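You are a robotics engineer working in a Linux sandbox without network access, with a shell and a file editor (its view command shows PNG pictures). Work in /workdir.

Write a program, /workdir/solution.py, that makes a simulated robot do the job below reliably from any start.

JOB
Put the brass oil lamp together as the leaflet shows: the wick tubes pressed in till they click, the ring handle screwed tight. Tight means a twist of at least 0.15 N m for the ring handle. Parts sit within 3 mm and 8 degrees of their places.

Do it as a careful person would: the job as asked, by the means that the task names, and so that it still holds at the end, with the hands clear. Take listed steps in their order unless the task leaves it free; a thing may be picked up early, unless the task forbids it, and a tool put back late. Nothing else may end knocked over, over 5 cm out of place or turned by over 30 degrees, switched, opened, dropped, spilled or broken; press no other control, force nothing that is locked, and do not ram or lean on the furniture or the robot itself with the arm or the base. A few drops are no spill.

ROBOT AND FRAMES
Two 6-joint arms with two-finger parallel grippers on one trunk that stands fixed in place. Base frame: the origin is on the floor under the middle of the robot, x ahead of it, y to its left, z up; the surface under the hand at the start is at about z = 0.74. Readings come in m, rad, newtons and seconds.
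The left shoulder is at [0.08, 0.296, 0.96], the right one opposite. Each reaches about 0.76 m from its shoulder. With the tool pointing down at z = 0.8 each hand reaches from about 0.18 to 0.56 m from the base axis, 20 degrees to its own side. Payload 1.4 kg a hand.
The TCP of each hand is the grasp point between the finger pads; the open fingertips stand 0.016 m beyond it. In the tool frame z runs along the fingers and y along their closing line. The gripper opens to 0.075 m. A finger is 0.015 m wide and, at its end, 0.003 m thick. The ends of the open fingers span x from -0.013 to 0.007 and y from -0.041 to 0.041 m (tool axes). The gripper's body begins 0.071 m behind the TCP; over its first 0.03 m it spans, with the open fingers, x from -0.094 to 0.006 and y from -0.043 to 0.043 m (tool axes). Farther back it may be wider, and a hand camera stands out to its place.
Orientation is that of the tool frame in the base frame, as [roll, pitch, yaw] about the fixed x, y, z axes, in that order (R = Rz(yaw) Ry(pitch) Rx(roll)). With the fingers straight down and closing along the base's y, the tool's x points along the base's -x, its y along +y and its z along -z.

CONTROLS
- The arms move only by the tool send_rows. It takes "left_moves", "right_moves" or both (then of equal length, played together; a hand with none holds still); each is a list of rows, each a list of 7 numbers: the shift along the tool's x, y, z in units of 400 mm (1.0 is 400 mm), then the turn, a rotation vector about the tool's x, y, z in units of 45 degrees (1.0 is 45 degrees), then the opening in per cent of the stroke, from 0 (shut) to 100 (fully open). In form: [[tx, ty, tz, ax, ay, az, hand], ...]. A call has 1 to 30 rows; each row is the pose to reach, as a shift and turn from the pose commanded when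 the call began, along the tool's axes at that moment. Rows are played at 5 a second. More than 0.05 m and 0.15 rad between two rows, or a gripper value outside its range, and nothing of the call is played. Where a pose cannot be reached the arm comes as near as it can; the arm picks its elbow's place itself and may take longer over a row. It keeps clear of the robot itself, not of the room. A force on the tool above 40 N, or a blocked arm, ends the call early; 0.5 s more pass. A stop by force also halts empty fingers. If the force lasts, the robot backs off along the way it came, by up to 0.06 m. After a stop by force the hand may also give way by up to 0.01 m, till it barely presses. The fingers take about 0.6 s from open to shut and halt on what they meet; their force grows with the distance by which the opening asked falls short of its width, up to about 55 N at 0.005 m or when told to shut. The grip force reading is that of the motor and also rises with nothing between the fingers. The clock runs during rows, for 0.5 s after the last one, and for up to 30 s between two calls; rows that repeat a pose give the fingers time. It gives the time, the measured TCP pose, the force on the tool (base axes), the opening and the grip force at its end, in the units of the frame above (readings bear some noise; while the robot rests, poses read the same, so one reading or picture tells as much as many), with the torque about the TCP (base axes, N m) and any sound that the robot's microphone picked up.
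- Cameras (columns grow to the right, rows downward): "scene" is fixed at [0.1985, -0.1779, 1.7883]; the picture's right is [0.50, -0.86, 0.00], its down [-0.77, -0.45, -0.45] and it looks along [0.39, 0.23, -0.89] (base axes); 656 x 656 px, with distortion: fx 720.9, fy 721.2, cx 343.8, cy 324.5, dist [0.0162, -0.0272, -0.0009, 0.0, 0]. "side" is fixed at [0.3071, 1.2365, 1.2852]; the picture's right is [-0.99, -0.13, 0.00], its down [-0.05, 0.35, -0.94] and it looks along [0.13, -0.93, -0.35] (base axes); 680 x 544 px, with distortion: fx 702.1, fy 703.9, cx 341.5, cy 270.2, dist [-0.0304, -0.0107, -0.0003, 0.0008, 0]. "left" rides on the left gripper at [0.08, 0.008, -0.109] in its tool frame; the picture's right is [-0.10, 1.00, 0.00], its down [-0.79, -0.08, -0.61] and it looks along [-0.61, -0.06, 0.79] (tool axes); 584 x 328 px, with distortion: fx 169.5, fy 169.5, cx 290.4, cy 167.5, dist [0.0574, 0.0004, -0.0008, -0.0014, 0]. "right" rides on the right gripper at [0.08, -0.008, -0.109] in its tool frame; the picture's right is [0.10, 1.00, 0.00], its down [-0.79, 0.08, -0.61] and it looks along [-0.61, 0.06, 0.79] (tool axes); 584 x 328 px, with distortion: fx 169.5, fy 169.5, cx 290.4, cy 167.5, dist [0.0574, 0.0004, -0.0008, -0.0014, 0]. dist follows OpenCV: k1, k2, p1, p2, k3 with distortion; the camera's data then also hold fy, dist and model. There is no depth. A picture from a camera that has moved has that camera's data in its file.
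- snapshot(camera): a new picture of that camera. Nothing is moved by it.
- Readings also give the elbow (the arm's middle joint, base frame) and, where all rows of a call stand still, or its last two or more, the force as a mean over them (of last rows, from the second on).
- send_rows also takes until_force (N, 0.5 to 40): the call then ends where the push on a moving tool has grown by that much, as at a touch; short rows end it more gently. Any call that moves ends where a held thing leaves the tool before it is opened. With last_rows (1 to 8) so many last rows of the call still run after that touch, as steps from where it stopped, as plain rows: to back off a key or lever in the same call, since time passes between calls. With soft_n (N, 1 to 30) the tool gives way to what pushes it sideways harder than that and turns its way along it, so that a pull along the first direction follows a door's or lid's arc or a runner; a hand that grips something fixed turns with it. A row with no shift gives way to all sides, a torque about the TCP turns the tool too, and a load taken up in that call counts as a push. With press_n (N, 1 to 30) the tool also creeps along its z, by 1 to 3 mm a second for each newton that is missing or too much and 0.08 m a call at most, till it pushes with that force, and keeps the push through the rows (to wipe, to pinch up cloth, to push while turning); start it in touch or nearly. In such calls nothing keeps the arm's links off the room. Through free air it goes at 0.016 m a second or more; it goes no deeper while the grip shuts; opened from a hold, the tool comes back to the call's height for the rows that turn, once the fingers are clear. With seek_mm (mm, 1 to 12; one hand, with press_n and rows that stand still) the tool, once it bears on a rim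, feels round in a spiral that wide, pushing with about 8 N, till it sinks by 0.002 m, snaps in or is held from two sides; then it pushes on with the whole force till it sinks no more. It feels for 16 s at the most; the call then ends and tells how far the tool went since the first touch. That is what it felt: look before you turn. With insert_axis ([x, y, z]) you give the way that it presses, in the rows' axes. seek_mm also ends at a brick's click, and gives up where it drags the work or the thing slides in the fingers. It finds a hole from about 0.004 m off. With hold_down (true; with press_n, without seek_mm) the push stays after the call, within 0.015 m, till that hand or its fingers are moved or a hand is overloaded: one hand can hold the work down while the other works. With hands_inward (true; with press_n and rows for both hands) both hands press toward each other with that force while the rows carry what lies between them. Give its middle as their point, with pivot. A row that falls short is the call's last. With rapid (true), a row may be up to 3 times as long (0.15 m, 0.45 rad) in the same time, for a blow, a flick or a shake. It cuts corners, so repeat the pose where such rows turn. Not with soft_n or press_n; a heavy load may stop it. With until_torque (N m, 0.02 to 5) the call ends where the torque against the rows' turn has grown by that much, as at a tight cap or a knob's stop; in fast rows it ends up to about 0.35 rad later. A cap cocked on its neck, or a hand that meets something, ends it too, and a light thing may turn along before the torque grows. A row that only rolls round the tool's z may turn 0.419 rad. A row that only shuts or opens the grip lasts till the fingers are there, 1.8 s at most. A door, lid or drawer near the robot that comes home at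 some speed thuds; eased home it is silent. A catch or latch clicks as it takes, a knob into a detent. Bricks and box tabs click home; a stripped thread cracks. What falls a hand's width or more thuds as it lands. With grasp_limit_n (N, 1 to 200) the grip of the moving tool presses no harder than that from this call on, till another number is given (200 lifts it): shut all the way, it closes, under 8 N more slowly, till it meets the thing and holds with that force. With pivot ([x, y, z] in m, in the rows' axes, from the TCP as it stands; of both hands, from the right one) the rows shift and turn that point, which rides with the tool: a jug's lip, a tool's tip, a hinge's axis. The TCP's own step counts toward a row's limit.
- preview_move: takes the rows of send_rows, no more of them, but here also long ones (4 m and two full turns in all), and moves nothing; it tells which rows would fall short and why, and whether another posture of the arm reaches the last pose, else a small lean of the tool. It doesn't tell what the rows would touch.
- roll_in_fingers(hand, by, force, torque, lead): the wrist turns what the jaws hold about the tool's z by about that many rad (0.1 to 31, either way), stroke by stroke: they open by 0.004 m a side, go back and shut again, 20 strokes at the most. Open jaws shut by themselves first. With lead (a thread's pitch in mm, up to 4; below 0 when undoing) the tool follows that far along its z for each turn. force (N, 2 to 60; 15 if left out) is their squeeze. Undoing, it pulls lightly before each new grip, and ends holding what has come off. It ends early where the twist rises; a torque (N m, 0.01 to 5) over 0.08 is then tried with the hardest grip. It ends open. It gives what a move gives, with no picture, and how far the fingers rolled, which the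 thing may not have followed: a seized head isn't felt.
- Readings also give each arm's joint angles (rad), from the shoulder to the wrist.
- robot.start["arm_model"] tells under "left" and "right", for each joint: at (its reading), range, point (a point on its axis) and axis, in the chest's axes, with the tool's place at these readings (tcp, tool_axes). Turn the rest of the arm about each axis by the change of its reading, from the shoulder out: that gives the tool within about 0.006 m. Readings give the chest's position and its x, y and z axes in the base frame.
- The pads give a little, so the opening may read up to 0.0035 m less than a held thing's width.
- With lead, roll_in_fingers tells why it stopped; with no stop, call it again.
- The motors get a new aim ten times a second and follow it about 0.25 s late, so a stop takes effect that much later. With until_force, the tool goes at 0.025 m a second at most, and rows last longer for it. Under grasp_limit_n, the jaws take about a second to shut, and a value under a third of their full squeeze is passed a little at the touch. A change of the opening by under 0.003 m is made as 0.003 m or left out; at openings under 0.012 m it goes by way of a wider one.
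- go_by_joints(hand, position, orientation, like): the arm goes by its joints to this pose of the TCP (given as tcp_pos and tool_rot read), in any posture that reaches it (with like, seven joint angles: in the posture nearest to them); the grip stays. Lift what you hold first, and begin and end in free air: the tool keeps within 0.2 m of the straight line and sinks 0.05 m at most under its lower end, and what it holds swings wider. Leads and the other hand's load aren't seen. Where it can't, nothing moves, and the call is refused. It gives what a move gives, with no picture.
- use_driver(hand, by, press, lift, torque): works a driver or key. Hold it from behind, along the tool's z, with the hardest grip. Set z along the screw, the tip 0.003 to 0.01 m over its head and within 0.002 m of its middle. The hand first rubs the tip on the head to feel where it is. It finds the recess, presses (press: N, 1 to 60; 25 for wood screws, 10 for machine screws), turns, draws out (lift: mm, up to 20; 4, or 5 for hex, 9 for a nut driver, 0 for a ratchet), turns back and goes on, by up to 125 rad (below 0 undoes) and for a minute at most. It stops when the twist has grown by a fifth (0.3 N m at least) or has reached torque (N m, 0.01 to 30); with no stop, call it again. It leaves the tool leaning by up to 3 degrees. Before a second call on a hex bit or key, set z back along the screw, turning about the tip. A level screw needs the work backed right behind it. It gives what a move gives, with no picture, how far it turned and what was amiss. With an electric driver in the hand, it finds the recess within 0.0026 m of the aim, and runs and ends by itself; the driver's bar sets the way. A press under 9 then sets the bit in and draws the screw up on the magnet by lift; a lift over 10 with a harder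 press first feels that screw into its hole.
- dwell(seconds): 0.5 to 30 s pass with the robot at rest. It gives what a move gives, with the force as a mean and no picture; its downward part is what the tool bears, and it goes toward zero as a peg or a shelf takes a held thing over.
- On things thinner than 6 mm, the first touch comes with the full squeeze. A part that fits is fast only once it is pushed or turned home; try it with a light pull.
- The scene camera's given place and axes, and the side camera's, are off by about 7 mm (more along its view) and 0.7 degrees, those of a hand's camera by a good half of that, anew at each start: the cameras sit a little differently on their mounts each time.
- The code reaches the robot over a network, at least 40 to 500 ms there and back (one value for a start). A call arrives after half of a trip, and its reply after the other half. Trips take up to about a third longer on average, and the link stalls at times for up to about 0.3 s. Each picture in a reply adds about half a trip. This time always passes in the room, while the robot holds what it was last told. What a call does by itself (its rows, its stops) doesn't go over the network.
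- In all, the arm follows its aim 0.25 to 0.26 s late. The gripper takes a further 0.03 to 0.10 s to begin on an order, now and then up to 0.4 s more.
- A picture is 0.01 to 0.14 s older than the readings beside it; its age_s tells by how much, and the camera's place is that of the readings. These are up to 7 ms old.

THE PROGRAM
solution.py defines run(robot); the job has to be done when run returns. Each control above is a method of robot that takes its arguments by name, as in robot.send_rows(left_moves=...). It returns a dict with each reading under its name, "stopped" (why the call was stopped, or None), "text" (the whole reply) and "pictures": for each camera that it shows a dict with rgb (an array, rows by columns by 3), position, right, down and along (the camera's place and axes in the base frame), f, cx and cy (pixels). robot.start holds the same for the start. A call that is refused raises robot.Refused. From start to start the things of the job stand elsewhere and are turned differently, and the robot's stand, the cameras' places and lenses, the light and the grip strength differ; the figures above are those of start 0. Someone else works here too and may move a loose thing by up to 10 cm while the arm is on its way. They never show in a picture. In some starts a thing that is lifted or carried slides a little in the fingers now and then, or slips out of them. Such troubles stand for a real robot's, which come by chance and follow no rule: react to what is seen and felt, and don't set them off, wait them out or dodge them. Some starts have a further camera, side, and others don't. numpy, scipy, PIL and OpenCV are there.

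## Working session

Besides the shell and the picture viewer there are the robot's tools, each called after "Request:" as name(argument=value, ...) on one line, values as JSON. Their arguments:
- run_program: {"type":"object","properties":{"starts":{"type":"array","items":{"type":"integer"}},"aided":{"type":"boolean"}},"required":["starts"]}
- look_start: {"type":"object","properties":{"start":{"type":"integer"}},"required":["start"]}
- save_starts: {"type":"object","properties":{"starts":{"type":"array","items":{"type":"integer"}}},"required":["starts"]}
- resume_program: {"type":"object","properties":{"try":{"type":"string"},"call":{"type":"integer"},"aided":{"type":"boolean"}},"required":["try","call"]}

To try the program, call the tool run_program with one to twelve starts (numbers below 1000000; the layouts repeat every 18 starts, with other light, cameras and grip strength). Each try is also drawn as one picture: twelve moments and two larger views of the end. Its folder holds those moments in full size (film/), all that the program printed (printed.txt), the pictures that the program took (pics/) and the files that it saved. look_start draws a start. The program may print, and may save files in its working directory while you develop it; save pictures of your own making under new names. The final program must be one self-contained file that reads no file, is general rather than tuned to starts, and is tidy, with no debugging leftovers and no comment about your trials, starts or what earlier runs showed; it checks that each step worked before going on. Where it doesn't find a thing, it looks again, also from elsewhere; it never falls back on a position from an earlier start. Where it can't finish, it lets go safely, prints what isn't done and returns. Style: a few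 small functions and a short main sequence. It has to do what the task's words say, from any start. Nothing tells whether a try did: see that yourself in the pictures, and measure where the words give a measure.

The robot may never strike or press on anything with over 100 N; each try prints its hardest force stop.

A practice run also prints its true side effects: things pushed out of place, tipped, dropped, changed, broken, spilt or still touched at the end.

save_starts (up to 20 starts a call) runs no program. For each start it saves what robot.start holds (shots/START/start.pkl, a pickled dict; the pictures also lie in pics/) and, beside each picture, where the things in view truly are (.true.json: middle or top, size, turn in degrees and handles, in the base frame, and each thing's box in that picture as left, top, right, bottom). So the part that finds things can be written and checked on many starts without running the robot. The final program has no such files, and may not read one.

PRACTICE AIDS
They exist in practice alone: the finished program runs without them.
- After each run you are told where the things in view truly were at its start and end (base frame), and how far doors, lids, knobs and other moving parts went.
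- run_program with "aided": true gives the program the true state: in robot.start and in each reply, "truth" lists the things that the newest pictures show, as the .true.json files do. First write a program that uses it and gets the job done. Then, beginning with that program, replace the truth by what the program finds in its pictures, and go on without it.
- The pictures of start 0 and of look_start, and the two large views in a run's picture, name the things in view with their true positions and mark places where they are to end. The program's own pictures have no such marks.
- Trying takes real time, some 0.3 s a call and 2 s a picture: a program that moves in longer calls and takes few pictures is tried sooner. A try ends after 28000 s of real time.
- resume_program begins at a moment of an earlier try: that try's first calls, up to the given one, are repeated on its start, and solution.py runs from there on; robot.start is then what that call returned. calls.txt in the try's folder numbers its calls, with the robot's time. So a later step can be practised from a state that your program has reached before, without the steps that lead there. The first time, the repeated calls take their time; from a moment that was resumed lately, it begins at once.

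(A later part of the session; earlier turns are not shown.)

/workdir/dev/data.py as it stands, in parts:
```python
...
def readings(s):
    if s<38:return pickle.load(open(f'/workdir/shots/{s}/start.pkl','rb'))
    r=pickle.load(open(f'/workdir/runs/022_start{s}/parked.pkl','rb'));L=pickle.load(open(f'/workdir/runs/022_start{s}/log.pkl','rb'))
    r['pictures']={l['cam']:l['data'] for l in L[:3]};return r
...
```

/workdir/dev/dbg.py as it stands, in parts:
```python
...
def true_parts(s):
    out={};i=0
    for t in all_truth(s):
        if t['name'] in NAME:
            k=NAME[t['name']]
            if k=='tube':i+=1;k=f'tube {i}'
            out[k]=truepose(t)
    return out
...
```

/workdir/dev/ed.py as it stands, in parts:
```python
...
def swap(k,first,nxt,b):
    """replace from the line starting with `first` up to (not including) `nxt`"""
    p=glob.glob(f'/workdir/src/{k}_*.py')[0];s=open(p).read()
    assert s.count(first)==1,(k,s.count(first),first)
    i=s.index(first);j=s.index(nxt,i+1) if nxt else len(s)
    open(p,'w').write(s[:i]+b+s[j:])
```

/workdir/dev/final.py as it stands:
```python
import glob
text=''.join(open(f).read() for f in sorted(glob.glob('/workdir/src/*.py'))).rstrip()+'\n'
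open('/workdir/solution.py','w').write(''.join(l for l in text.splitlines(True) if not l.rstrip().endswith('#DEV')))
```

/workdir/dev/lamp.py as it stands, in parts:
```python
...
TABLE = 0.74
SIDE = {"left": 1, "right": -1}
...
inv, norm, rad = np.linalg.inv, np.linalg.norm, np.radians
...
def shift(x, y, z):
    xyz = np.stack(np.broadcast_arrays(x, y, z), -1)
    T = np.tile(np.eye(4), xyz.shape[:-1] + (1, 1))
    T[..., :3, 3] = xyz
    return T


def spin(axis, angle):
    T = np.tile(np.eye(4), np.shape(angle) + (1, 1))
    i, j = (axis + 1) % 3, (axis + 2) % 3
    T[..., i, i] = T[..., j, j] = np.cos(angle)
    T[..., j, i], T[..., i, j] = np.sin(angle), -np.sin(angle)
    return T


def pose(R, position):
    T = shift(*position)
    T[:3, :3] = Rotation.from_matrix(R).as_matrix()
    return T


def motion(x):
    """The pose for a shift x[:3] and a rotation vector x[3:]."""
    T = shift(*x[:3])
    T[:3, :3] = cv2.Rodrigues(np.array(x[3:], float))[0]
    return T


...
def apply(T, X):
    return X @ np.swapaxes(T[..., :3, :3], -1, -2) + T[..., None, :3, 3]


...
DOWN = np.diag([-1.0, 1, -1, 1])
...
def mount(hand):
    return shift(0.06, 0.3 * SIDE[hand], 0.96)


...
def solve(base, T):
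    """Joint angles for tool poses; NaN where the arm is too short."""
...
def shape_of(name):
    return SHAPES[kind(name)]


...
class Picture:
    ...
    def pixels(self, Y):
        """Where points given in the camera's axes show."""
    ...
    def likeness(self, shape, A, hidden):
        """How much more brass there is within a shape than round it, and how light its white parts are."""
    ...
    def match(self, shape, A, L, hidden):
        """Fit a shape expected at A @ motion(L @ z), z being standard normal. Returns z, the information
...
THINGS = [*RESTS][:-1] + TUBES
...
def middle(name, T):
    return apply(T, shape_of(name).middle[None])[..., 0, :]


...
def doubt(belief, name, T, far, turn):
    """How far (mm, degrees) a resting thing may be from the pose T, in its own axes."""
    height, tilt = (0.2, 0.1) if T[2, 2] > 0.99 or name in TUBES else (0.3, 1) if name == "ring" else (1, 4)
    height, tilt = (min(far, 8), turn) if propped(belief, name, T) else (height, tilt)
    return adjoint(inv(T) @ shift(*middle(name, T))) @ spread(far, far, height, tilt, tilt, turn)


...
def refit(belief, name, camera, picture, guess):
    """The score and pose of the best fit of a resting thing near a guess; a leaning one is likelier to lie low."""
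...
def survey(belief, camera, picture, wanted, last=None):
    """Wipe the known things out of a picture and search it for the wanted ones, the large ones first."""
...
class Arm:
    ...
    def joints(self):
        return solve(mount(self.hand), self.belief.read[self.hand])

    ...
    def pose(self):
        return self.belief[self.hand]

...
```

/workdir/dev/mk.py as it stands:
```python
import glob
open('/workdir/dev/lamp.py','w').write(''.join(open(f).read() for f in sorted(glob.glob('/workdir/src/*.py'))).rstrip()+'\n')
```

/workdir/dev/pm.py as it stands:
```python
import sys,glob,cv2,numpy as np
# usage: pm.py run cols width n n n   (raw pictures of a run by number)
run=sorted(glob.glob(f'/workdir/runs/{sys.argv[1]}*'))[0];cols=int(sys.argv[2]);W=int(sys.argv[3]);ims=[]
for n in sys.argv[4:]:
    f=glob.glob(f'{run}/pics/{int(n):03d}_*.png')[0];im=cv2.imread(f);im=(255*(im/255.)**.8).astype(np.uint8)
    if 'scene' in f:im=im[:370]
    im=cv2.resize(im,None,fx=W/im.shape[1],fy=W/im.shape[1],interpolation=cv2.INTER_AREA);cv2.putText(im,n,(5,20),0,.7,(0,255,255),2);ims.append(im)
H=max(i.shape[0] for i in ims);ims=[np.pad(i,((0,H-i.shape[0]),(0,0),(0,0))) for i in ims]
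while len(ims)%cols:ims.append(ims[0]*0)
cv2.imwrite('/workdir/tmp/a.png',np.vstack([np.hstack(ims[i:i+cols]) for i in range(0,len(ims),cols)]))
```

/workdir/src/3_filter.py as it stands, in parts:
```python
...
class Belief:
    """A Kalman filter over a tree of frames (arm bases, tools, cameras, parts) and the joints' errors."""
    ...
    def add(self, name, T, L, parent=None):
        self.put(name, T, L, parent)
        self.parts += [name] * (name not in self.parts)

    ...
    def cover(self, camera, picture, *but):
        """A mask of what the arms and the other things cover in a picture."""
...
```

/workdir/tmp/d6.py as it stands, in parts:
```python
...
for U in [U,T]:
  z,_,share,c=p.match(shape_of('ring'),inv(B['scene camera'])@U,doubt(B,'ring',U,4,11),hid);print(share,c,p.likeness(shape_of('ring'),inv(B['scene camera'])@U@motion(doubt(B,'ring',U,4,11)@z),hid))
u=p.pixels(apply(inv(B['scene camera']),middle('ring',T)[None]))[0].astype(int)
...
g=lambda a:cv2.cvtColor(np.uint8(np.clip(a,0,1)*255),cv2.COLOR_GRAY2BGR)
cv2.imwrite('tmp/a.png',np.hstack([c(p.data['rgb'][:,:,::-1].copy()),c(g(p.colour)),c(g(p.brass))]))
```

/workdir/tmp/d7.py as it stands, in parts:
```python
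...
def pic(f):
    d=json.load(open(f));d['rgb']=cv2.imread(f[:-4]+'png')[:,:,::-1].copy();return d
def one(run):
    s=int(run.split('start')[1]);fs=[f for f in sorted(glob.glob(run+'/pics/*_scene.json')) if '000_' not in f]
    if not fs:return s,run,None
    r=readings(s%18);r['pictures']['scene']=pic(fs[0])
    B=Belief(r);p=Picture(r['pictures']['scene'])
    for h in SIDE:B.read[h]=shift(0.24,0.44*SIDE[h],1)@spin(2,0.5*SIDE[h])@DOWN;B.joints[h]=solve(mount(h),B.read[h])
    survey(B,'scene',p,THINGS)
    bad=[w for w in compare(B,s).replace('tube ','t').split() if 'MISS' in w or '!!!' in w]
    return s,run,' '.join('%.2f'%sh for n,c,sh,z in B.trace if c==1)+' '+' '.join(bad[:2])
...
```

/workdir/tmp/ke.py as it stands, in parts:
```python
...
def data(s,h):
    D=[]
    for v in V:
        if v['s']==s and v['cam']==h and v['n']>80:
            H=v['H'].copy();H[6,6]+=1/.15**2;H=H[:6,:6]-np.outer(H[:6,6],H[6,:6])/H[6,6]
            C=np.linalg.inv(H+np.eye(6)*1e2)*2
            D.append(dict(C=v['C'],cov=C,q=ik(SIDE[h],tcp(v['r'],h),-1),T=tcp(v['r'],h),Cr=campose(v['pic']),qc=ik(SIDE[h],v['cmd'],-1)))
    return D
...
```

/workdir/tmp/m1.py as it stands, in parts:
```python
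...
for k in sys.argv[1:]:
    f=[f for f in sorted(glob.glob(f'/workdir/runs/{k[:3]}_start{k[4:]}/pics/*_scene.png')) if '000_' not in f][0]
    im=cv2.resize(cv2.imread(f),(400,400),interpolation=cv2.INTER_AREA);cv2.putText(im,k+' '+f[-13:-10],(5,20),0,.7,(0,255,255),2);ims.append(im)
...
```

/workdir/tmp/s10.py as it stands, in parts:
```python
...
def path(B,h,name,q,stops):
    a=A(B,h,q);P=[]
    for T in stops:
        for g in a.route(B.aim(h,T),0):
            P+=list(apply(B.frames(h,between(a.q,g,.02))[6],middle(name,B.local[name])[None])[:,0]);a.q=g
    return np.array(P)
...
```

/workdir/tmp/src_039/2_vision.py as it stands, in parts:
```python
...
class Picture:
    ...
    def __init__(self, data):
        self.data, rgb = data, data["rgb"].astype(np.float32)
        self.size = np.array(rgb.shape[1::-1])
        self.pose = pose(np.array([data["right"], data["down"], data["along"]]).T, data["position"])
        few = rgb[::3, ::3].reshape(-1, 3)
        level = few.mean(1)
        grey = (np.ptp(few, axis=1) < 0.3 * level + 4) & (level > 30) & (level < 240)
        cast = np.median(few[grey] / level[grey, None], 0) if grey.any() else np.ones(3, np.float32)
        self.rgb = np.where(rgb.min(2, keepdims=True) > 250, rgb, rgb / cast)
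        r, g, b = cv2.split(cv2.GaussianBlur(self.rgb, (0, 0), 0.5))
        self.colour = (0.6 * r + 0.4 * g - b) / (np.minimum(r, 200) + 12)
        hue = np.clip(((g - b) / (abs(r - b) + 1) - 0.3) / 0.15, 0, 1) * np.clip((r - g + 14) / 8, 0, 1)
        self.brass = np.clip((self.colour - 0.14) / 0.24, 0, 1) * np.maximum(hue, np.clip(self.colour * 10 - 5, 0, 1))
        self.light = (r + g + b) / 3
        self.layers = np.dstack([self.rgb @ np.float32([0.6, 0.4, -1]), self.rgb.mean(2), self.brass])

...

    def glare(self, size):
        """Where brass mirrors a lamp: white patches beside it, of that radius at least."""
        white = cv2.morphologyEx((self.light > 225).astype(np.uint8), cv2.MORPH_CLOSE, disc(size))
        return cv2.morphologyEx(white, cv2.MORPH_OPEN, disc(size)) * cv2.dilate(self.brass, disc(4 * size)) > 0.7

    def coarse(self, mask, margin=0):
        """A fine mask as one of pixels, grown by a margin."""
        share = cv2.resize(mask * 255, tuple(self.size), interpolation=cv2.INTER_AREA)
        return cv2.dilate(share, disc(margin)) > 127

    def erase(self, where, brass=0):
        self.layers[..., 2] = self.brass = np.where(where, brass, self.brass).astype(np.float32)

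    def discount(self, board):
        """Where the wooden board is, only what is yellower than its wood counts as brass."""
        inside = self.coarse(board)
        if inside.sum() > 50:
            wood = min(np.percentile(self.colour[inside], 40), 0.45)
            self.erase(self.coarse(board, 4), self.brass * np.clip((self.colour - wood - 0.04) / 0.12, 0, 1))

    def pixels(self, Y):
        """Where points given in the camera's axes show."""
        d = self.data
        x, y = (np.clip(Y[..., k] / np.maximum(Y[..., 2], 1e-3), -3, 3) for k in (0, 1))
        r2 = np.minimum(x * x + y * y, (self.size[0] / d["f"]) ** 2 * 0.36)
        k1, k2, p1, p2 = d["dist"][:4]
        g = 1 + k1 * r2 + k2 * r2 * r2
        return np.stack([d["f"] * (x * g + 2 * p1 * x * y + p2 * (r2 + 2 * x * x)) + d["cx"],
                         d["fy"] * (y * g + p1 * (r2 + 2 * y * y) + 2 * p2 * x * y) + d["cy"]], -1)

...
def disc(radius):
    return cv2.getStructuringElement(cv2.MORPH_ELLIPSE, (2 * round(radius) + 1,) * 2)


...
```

```bash
cd /workdir; cat > tmp/d8.py <<'E'
import sys,time;sys.path.insert(0,'dev');sys.path.insert(0,'tmp')
from d7 import *
name=sys.argv[1];cols=[]
for k in sys.argv[2:]:
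    run=f'/workdir/runs/{k[:3]}_start{k[4:]}';s=int(k[4:]);f=[f for f in sorted(glob.glob(run+'/pics/*_scene.json')) if '000_' not in f][0]
    r=readings(s%18);r['pictures']['scene']=pic(f)
    B=Belief(r);p=Picture(r['pictures']['scene'])
    for h in SIDE:B.read[h]=shift(0.24,0.44*SIDE[h],1)@spin(2,0.5*SIDE[h])@DOWN;B.joints[h]=solve(mount(h),B.read[h])
    survey(B,'scene',p,THINGS[:THINGS.index(name)])
    T=true_parts(s)[name];f,U=refit(B,name,'scene',p,T);hid=B.cover('scene',p,name);A=inv(B['scene camera'])@U;L=doubt(B,name,U,4,11)
    z,_,share,c=p.match(shape_of(name),A,L,hid)
    u=p.pixels(apply(inv(B['scene camera']),middle(name,U)[None]))[0].astype(int)
    c=lambda a:cv2.resize(a[u[1]-30:u[1]+30,u[0]-30:u[0]+30],None,fx=4,fy=4,interpolation=cv2.INTER_NEAREST)
    top=p.rgb[u[1]-12:u[1]+12,u[0]-12:u[0]+12].reshape(-1,3);top=top[np.argsort(-top.sum(1))[:40]].mean(0)
    print(k,'%.2f share %.2f like %.2f'%(f,share,p.likeness(shape_of(name),A@motion(L@z),hid)),top.round())
    g=lambda a:cv2.cvtColor(np.uint8(np.clip(a,0,1)*255),cv2.COLOR_GRAY2BGR)
    cols.append(np.vstack([c(p.data['rgb'][:,:,::-1].copy()),c(g(p.brass))]))
cv2.imwrite('tmp/a.png',np.hstack(cols))
E
python tmp/d8.py stem 038_103 038_121 038_117 037_102 039_125 040_202; cp tmp/a.png tmp/b.png; python tmp/d8.py ring 040_201 039_129 037_111 039_122 038_119 036_1; python -c "
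import cv2,numpy as np;cv2.imwrite('/workdir/tmp/a.png',np.vstack([cv2.imread('/workdir/tmp/b.png'),cv2.imread('/workdir/tmp/a.png')]))"
```

```text
038_103 0.66 share 0.90 like 0.39 [250. 245. 227.]
038_121 0.46 share 0.65 like 0.37 [220. 219. 193.]
038_117 0.63 share 0.83 like 0.39 [223. 221. 196.]
037_102 0.62 share 0.88 like 0.45 [231. 228. 200.]
039_125 0.69 share 0.92 like 0.48 [249. 250. 206.]
040_202 0.67 share 0.90 like 0.48 [243. 244. 232.]
040_201 0.60 share 0.72 like 0.53 [254. 237. 175.]
039_129 0.54 share 0.65 like 0.55 [230. 199. 126.]
037_111 0.74 share 0.69 like 0.73 [251. 230. 152.]
039_122 0.76 share 0.74 like 0.80 [212. 182. 111.]
038_119 0.71 share 0.61 like 0.80 [233. 206. 132.]
036_1 0.76 share 0.61 like 0.88 [221. 189. 121.]
```

View /workdir/tmp/a.png

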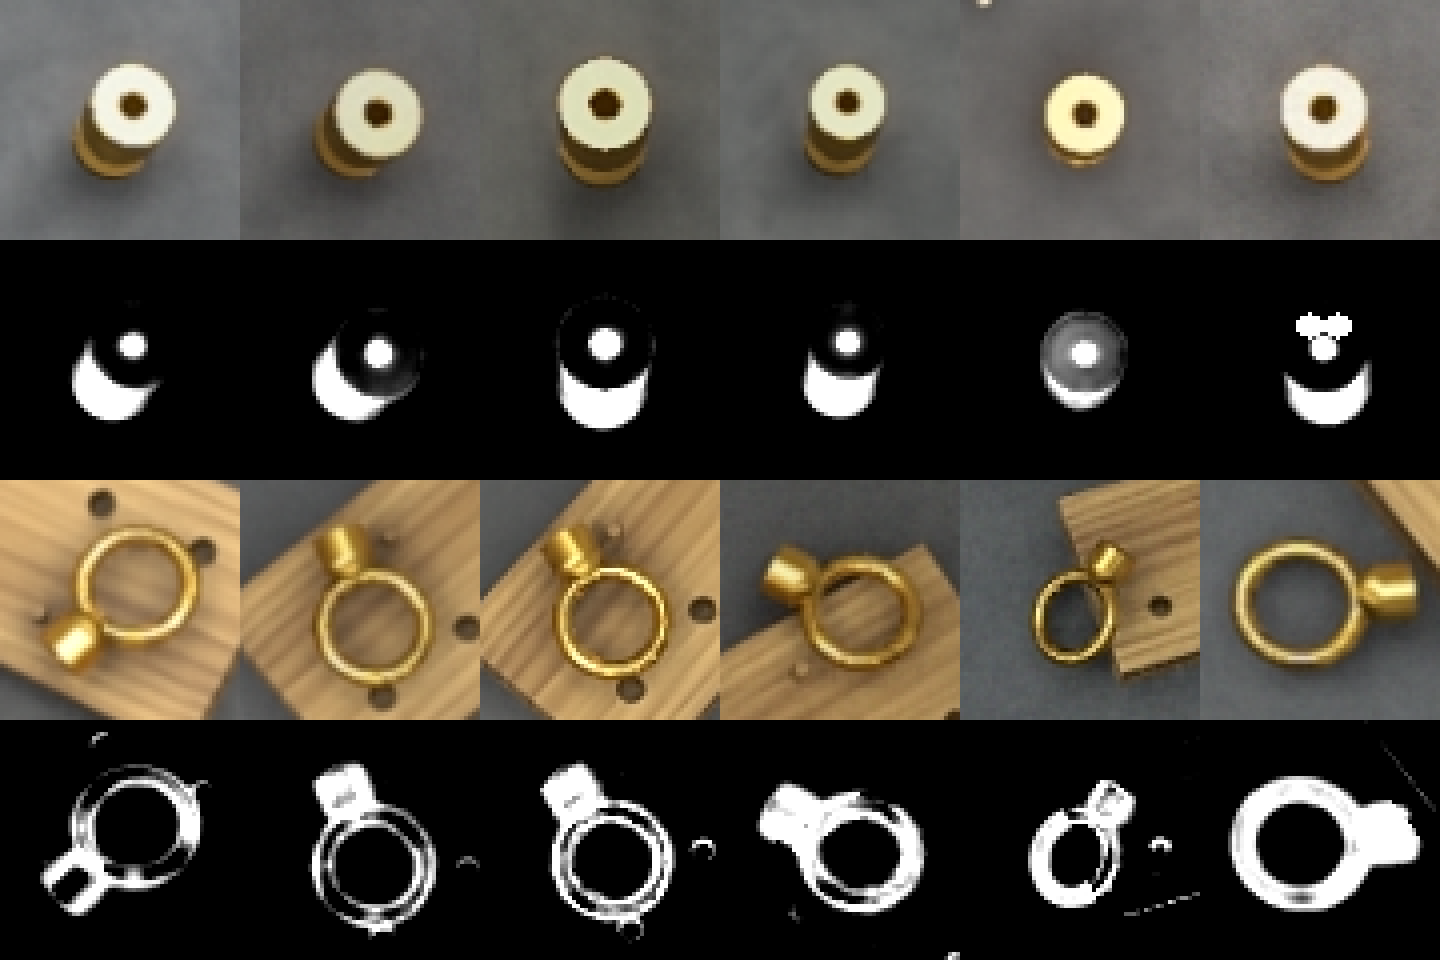

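```bash
cd /workdir; cp -r src tmp/src_040; cat dev/ed.py; python - <<'E'
import sys;sys.path.insert(0,'dev')
f='src/2_vision.py';s=open(f).read()
old=s[s.index("    def glare(self, size):"):s.index("    def coarse(self")]
new='''    def glare(self, size):
        """Where brass mirrors a lamp: white beside brass, the two making a patch of that radius at least."""
        white = self.light > max(0.88 * self.light.max(), 190)
        patch = cv2.morphologyEx(np.uint8(white | (self.brass > 0.5)), cv2.MORPH_CLOSE, disc(size / 2))
        patch = cv2.morphologyEx(patch, cv2.MORPH_OPEN, disc(1.3 * size))
        return patch * cv2.dilate(np.uint8(white), disc(0.6)) * cv2.dilate(self.brass, disc(4 * size)) > 0.7

'''
s=s.replace(old,new)
old=s[s.index("    def discount(self, board):"):s.index("    def pixels(self")]
new='''    def discount(self, board):
        """Where the wooden board is, only what is deeper in colour than its wood, or less red, counts as brass."""
        inside = self.coarse(board)
        if inside.sum() > 50:
            deeper = (self.colour - min(np.percentile(self.colour[inside], 40), 0.45) - 0.04) / 0.12
            yellower = (self.hue - np.median(self.hue[inside]) - 0.05) / 0.06
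            self.erase(self.coarse(board, 4), self.brass * np.clip(np.maximum(deeper, yellower), 0, 1))

'''
s=s.replace(old,new)
s=s.replace('''        hue = np.clip(((g - b) / (abs(r - b) + 1) - 0.3) / 0.15, 0, 1) * np.clip((r - g + 14) / 8, 0, 1)
''','''        self.hue = (g - b) / (abs(r - b) + 1)
        hue = np.clip((self.hue - 0.3) / 0.15, 0, 1) * np.clip((r - g + 14) / 8, 0, 1)
''')
open(f,'w').write(s)
E
python dev/mk.py; python tmp/d8.py stem 038_103 038_121 038_117 037_102 039_125 040_202; cp tmp/a.png tmp/b.png; python tmp/d8.py ring 040_201 039_129 037_111 039_122 038_119 036_1; python -c "
import cv2,numpy as np;cv2.imwrite('/workdir/tmp/a.png',np.vstack([cv2.imread('/workdir/tmp/b.png'),cv2.imread('/workdir/tmp/a.png')]))"
```

```text
import glob
def sub(k,a,b):
    p=glob.glob(f'/workdir/src/{k}_*.py')[0];s=open(p).read()
    assert s.count(a)==1,(k,s.count(a),a[:60])
    open(p,'w').write(s.replace(a,b))
def swap(k,first,nxt,b):
    """replace from the line starting with `first` up to (not including) `nxt`"""
    p=glob.glob(f'/workdir/src/{k}_*.py')[0];s=open(p).read()
    assert s.count(first)==1,(k,s.count(first),first)
    i=s.index(first);j=s.index(nxt,i+1) if nxt else len(s)
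    open(p,'w').write(s[:i]+b+s[j:])
038_103 0.90 share 0.90 like 0.88 [250. 245. 227.]
038_121 0.87 share 0.86 like 0.89 [220. 219. 193.]
038_117 0.93 share 0.92 like 0.92 [223. 221. 196.]
037_102 0.87 share 0.95 like 0.86 [231. 228. 200.]
039_125 0.88 share 0.93 like 0.87 [249. 250. 206.]
040_202 0.88 share 0.87 like 0.87 [243. 244. 232.]
040_201 0.73 share 0.79 like 0.76 [254. 235. 171.]
039_129 0.75 share 0.81 like 0.71 [229. 198. 126.]
037_111 0.74 share 0.75 like 0.83 [250. 228. 149.]
039_122 0.84 share 0.81 like 0.87 [218. 188. 115.]
038_119 0.80 share 0.70 like 0.83 [232. 204. 131.]
036_1 0.77 share 0.55 like 0.89 [221. 189. 121.]
```

View /workdir/tmp/a.png

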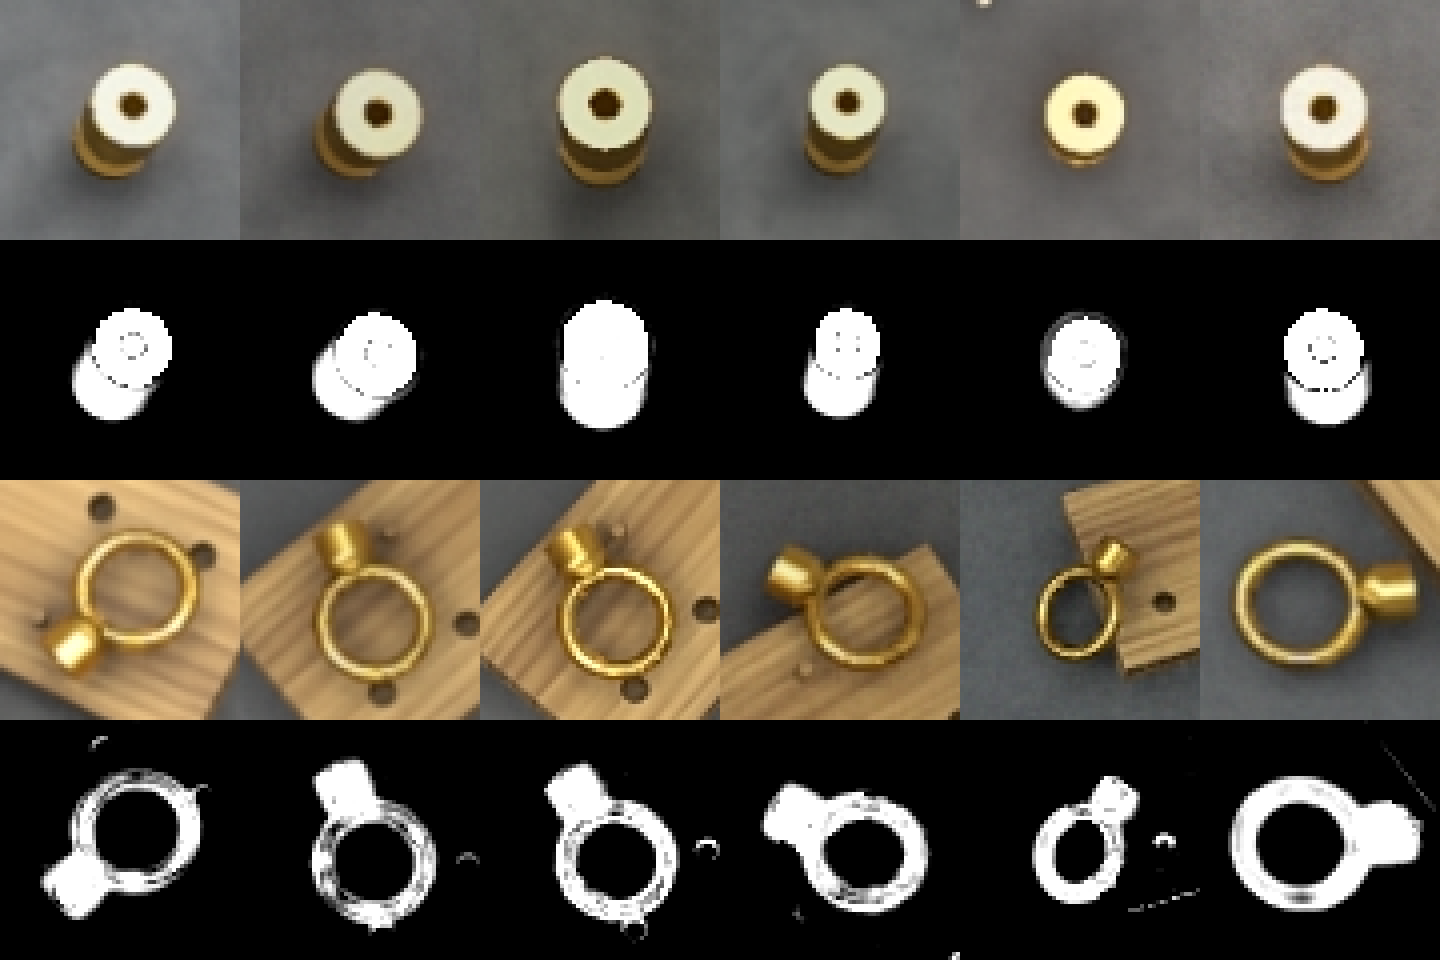

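```bash
cd /workdir; python tmp/d7.py 036,037,038,039,040 > tmp/d7_new.txt; python - <<'E'
import numpy as np
def load(f):
    R={}
    for l in open(f).read().split('\n')[1:-1]:
        w=l.split();v=[float(x) for x in w[3:] if x[0].isdigit()];R[tuple(w[:3])]=(v+[np.nan]*10)[:10]
        if 'MISS' in l or '!!!' in l:print(f,l)
    return R
a,b=load('tmp/d7_base.txt'),load('tmp/d7_new.txt');A=np.array([a[k] for k in a]);B=np.array([b[k] for k in a])
np.set_printoptions(precision=2,suppress=True)
print('leaf foot boar font ring cove stem tubes');print('min old',np.nanmin(A,0));print('min new',np.nanmin(B,0));print('mean diff',np.nanmean(B-A,0));print('worst diff',np.nanmin(B-A,0))
E
```

```text
tmp/d7_base.txt 13 103 038  0.56 0.97 0.88 0.83 0.86 0.96 0.00 stem:MISSING t1:MISSING
tmp/d7_base.txt 13 121 038  0.27 0.89 0.87 0.81 0.85 0.93 0.00 stem:MISSING t1:MISSING
leaf foot boar font ring cove stem tubes
min old [0.27 0.79 0.67 0.76 0.57 0.84 0.   0.76 0.75 0.64]
min new [0.34 0.81 0.68 0.76 0.72 0.84 0.87 0.75 0.72 0.64]
mean diff [-0.01  0.02 -0.    0.01  0.03  0.01  0.07  0.    0.01  0.01]
worst diff [-0.12 -0.08 -0.08 -0.04 -0.02 -0.03 -0.03 -0.07 -0.05 -0.1 ]
```

```bash
cd /workdir; cat > tmp/d9.py <<'E'
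import sys;sys.path.insert(0,'dev');sys.path.insert(0,'tmp')
from d7 import *
import random;random.seed(int(sys.argv[1]))
fs=[f for f in glob.glob('/workdir/runs/0[34][09]_start*/pics/*t.json')];random.shuffle(fs);out=[];seen=set()
for f in fs[:900]:
    p=Picture(pic(f));wood=cv2.morphologyEx(np.uint8((p.brass>.5)&(p.colour<.48)),cv2.MORPH_OPEN,disc(12))
    n,lab,st,_=cv2.connectedComponentsWithStats(wood)
    if n<2 or st[1:,4].max()<3500:continue
    k=1+st[1:,4].argmax();m=cv2.fillConvexPoly(0*wood,cv2.convexHull(np.argwhere(lab==k)[:,::-1].astype(np.int32)),1)
    if p.pose[2,2]>-.5 or np.median(p.hue[m>0])<.5 or p.colour[lab==k].std()>.035:continue
    old=p.brass*np.clip((p.colour-min(np.percentile(p.colour[m>0],40),.45)-.04)/.12,0,1)
    p.discount(cv2.resize(m,None,fx=3,fy=3,interpolation=cv2.INTER_NEAREST))
    x,y,w,h=st[k,:4];c=lambda a:cv2.resize(a[max(y-20,0):y+h+20,max(x-20,0):x+w+20],(190,150),interpolation=cv2.INTER_AREA)
    g=lambda a:cv2.cvtColor(np.uint8(np.clip(a,0,1)*255),cv2.COLOR_GRAY2BGR)
    extra=(p.brass-old)[m>0].mean();out.append((extra,f.split('/')[3],np.vstack([c(p.data['rgb'][:,:,::-1].copy()),c(g(old)),c(g(p.brass))])))
out.sort(key=lambda o:-o[0]);print(len(out),np.percentile([o[0] for o in out],[50,90,100]).round(3))
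ims=[]
for e,r,im in out:
    if r not in seen:seen.add(r);ims.append(im)
ims=(ims+[0*ims[0]]*14)[:14]
cv2.imwrite('tmp/a.png',np.vstack([np.hstack(ims[:7]),np.hstack(ims[7:])]))
E
python tmp/d9.py 0
```

```text
82 [0.    0.003 0.031]
```

View /workdir/tmp/a.png

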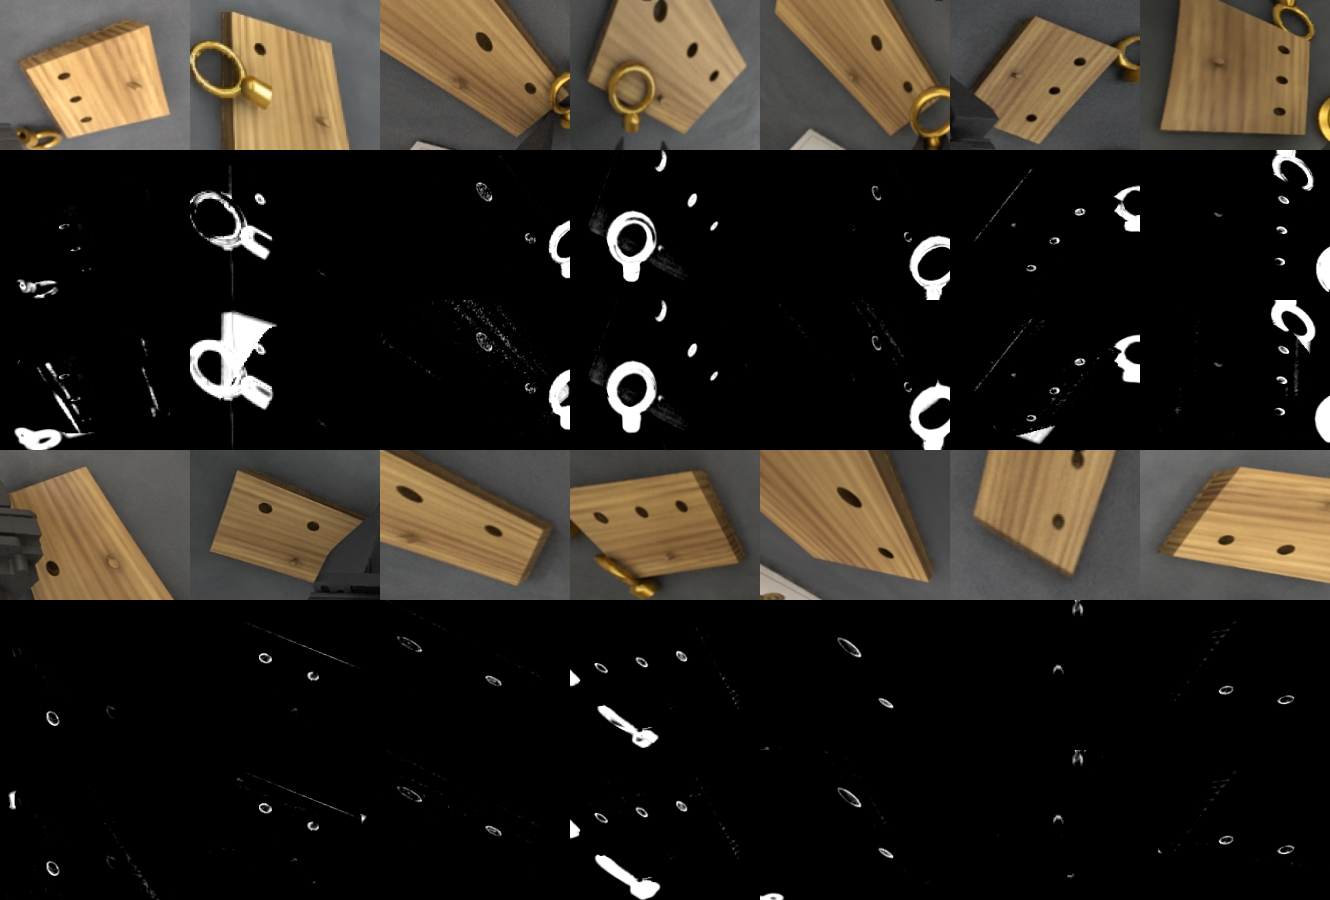

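```bash
cd /workdir; python - <<'E'
import sys;sys.path.insert(0,'dev')
from ed import *
swap(2,"    def discount(self, board):","    def pixels(self",'''    def discount(self, board):
        """Where the wooden board is, only what is deeper in colour than its wood, or less red, counts as brass."""
        inside = self.coarse(board)
        wood = inside & (self.brass > 0.5)
        if wood.sum() > 50:
            deeper = (self.colour - min(np.percentile(self.colour[inside], 40), 0.45) - 0.04) / 0.12
            yellower = (self.hue - np.median(self.hue[wood]) - 0.05) / 0.06
            self.erase(self.coarse(board, 4), self.brass * np.clip(np.maximum(deeper, yellower), 0, 1))

''')
E
python dev/mk.py; cat > tmp/d10.py <<'E'
import sys;sys.path.insert(0,'dev');sys.path.insert(0,'tmp')
from d7 import *
import random;random.seed(int(sys.argv[1]))
fs=[f for f in glob.glob('/workdir/runs/0[34][809]_start*/pics/*t.json')];random.shuffle(fs);out=[];seen=set()
for f in fs[:700]:
    p=Picture(pic(f));size=0.005*p.data['f']/(p.pose[2,3]-TABLE)
    white=cv2.morphologyEx((p.light>225).astype(np.uint8),cv2.MORPH_CLOSE,disc(size))
    old=cv2.morphologyEx(white,cv2.MORPH_OPEN,disc(size))*cv2.dilate(p.brass,disc(4*size))>0.7
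    new=p.glare(size)&(p.brass<.5);im=p.data['rgb'][:,:,::-1].copy();im[new&~old]=(255,0,255);im[new&old]=(255,200,0)
    out.append(((new&~old).sum(),f.split('/')[3],cv2.resize(im,(390,219),interpolation=cv2.INTER_AREA)))
out.sort(key=lambda o:-o[0]);print(len(out),np.percentile([o[0] for o in out],[50,90,100]).round(3))
ims=[]
for e,r,im in out[:4]+out[10:200:16]:ims.append(im)
cv2.imwrite('tmp/a.png',np.vstack([np.hstack(ims[i:i+4]) for i in range(0,16,4)]))
E
python tmp/d10.py 0
```

```text
700 [  242.5  3241.4 18107. ]
```

View /workdir/tmp/a.png

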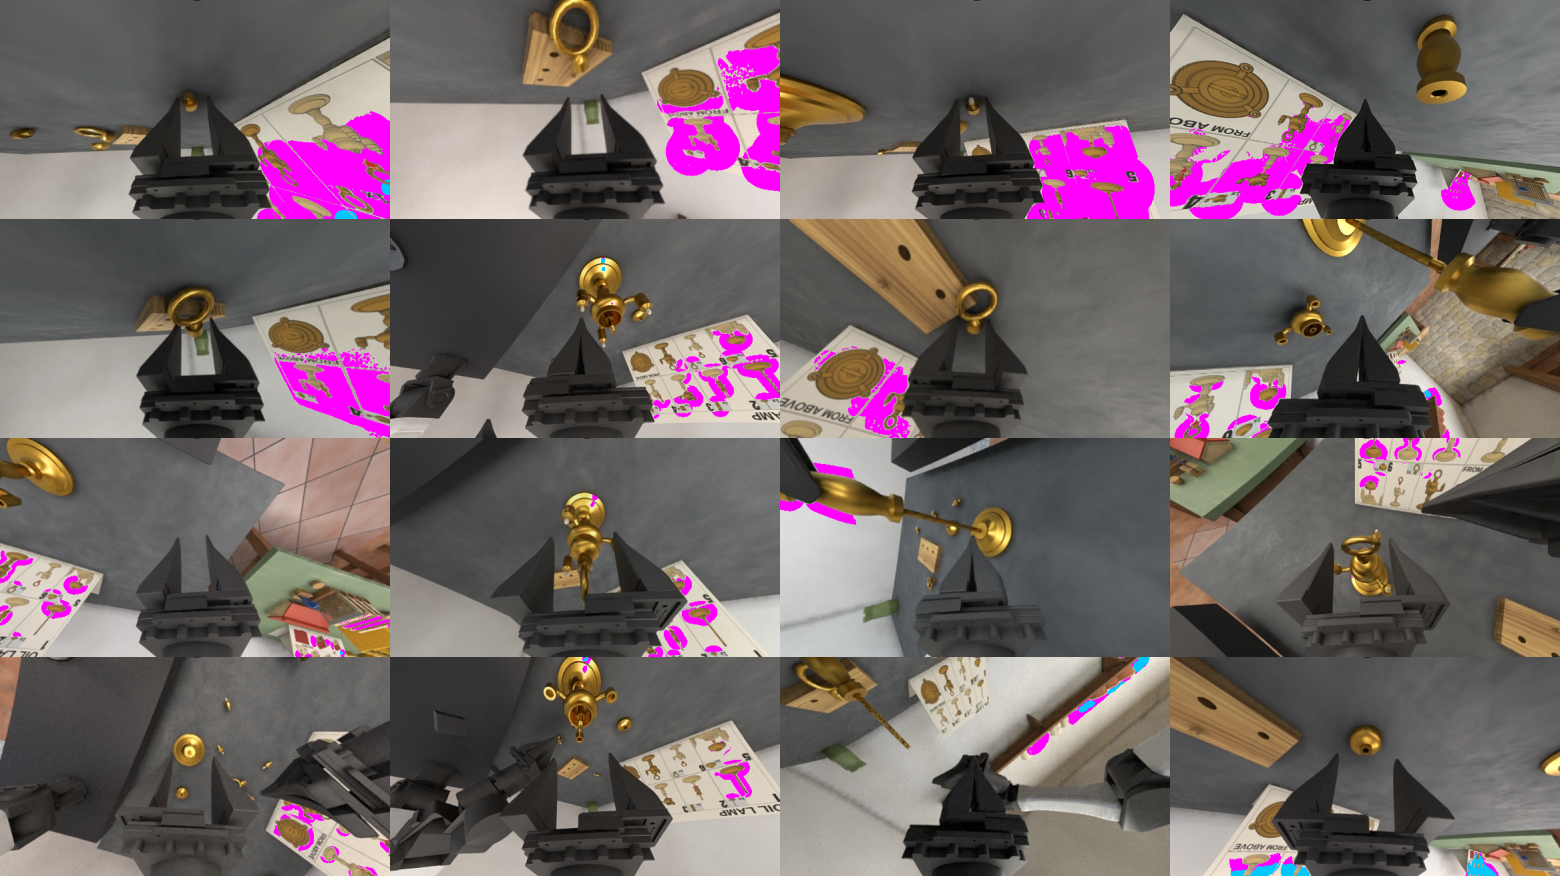

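```bash
cd /workdir; for s in 205 210; do cat runs/040_start$s/printed.txt; ls runs/040_start$s/pics | grep png | tr -d '\n' | sed 's/\.png/ /g;s/_left/l/g;s/_right/r/g;s/_scene/S/g'; echo; done
```

```text
the cover is not where it should be
The lamp is put together.
000l 000r 000S 000_side 004S 005l 006r 009l 011l 014l 024l 032l 053l 059r 062r 067r 071r 072S 076r 077l 081r 082l 086r 087l 091r 092l 094l 107r 108l 113l 115l 118l 121l 122S 126l 127r 130l 131r 134l 135r 137r 147l 148r 152r 154r 157r 160r 161S 166r 167l 170r 171l 173r 174l 177l 183r 184l 188r 192r 204r 207r 209r 212r 213S 217r 218l 224r 225l 227r 228l 233r 234l 236l 243r 244l 248l 250l 265r 267r 270r 274r 276r 285r 287r 289r 291r 294r 295S 299r 300l 303r 304l 307r 308l 310l 317r 318l 321l 323l 337r 341l 342l 345S 346l 347r 349l 352r 356l 358l 361l 362S 365l 366r 368l 369r 371l 372r 374r 381l 382r 386r 388r 390r 393r 395r 404r 406r 410l 412l 415l 416S 420l 421r 423l 424r 426l 427r 429r 435l 436r 441l 444l 513l 
the tube 1 is not where it should be
The lamp is put together.
000l 000r 000S 000_side 004S 005l 006r 009l 011l 014l 024l 040l 080l 082l 086l 089l 092l 093S 100l 101r 105l 106r 108l 109r 111r 125l 126r 131l 134l 136l 139l 140S 144l 145r 149l 150r 153r 163l 164r 167l 169l 170l 174S 175l 176r 178r 180r 183r 186l 190r 192r 195r 198r 206r 208r 211r 213r 216r 217S 222r 223l 226r 227l 229l 235r 236l 240r 243r 256l 260r 262r 265r 266S 269r 270l 272r 273l 275l 283r 284l 287r 289r 302r 304r 306r 310r 312r 320r 322r 325r 327r 330r 331S 335r 336l 341r 342l 344l 350r 351l 354r 356r 369l 371l 373l 376l 377S 380l 381r 384l 385r 387r 394l 395r 399r 401r 403r 406r 408r 417r 419r 421r 423r 426r 427S 431r 432l 435r 436l 438l 445r 446l 451r 454r 526r 
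```

```bash
cd /workdir/dev; python pm.py 040_start205 3 430 337 341 342 352 356 361; cp ../tmp/a.png ../tmp/b.png; python pm.py 040_start210 3 430 167 169 170 178 180 186; python -c "
import cv2,numpy as np;cv2.imwrite('/workdir/tmp/a.png',np.vstack([cv2.imread('/workdir/tmp/b.png'),cv2.imread('/workdir/tmp/a.png')]))"
```

```text
(no output)
```

View /workdir/tmp/a.png

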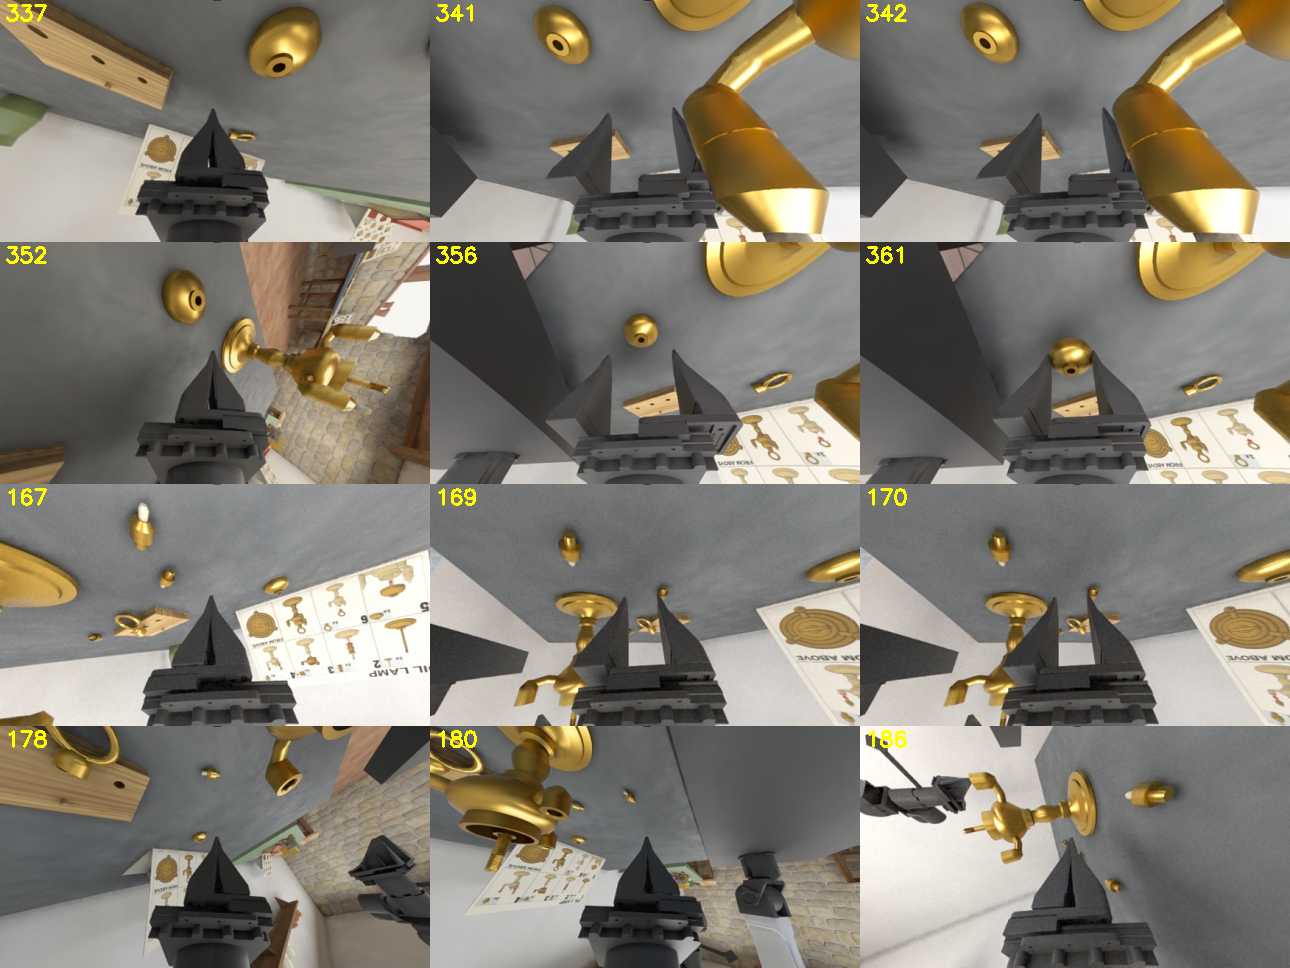

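```bash
cd /workdir; python dev/mk.py && python dev/final.py; diff tmp/solution_040.py solution.py; awk 'length>120' solution.py | wc -l; python -m pyflakes solution.py 2>&1 | head; cp solution.py tmp/solution_041.py
```

```text
293c293,294
<         hue = np.clip(((g - b) / (abs(r - b) + 1) - 0.3) / 0.15, 0, 1) * np.clip((r - g + 14) / 8, 0, 1)
---
>         self.hue = (g - b) / (abs(r - b) + 1)
>         hue = np.clip((self.hue - 0.3) / 0.15, 0, 1) * np.clip((r - g + 14) / 8, 0, 1)
305,307c306,310
<         """Where brass mirrors a lamp: white patches beside it, of that radius at least."""
<         white = cv2.morphologyEx((self.light > 225).astype(np.uint8), cv2.MORPH_CLOSE, disc(size))
<         return cv2.morphologyEx(white, cv2.MORPH_OPEN, disc(size)) * cv2.dilate(self.brass, disc(4 * size)) > 0.7
---
>         """Where brass mirrors a lamp: white beside brass, the two making a patch of that radius at least."""
>         white = self.light > max(0.88 * self.light.max(), 190)
>         patch = cv2.morphologyEx(np.uint8(white | (self.brass > 0.5)), cv2.MORPH_CLOSE, disc(size / 2))
>         patch = cv2.morphologyEx(patch, cv2.MORPH_OPEN, disc(1.3 * size))
>         return patch * cv2.dilate(np.uint8(white), disc(0.6)) * cv2.dilate(self.brass, disc(4 * size)) > 0.7
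318c321
<         """Where the wooden board is, only what is yellower than its wood counts as brass."""
---
>         """Where the wooden board is, only what is deeper in colour than its wood, or less red, counts as brass."""
320,322c323,327
<         if inside.sum() > 50:
<             wood = min(np.percentile(self.colour[inside], 40), 0.45)
<             self.erase(self.coarse(board, 4), self.brass * np.clip((self.colour - wood - 0.04) / 0.12, 0, 1))
---
>         wood = inside & (self.brass > 0.5)
>         if wood.sum() > 50:
>             deeper = (self.colour - min(np.percentile(self.colour[inside], 40), 0.45) - 0.04) / 0.12
>             yellower = (self.hue - np.median(self.hue[wood]) - 0.05) / 0.06
>             self.erase(self.coarse(board, 4), self.brass * np.clip(np.maximum(deeper, yellower), 0, 1))
0
python3.13: No module named pyflakes
```

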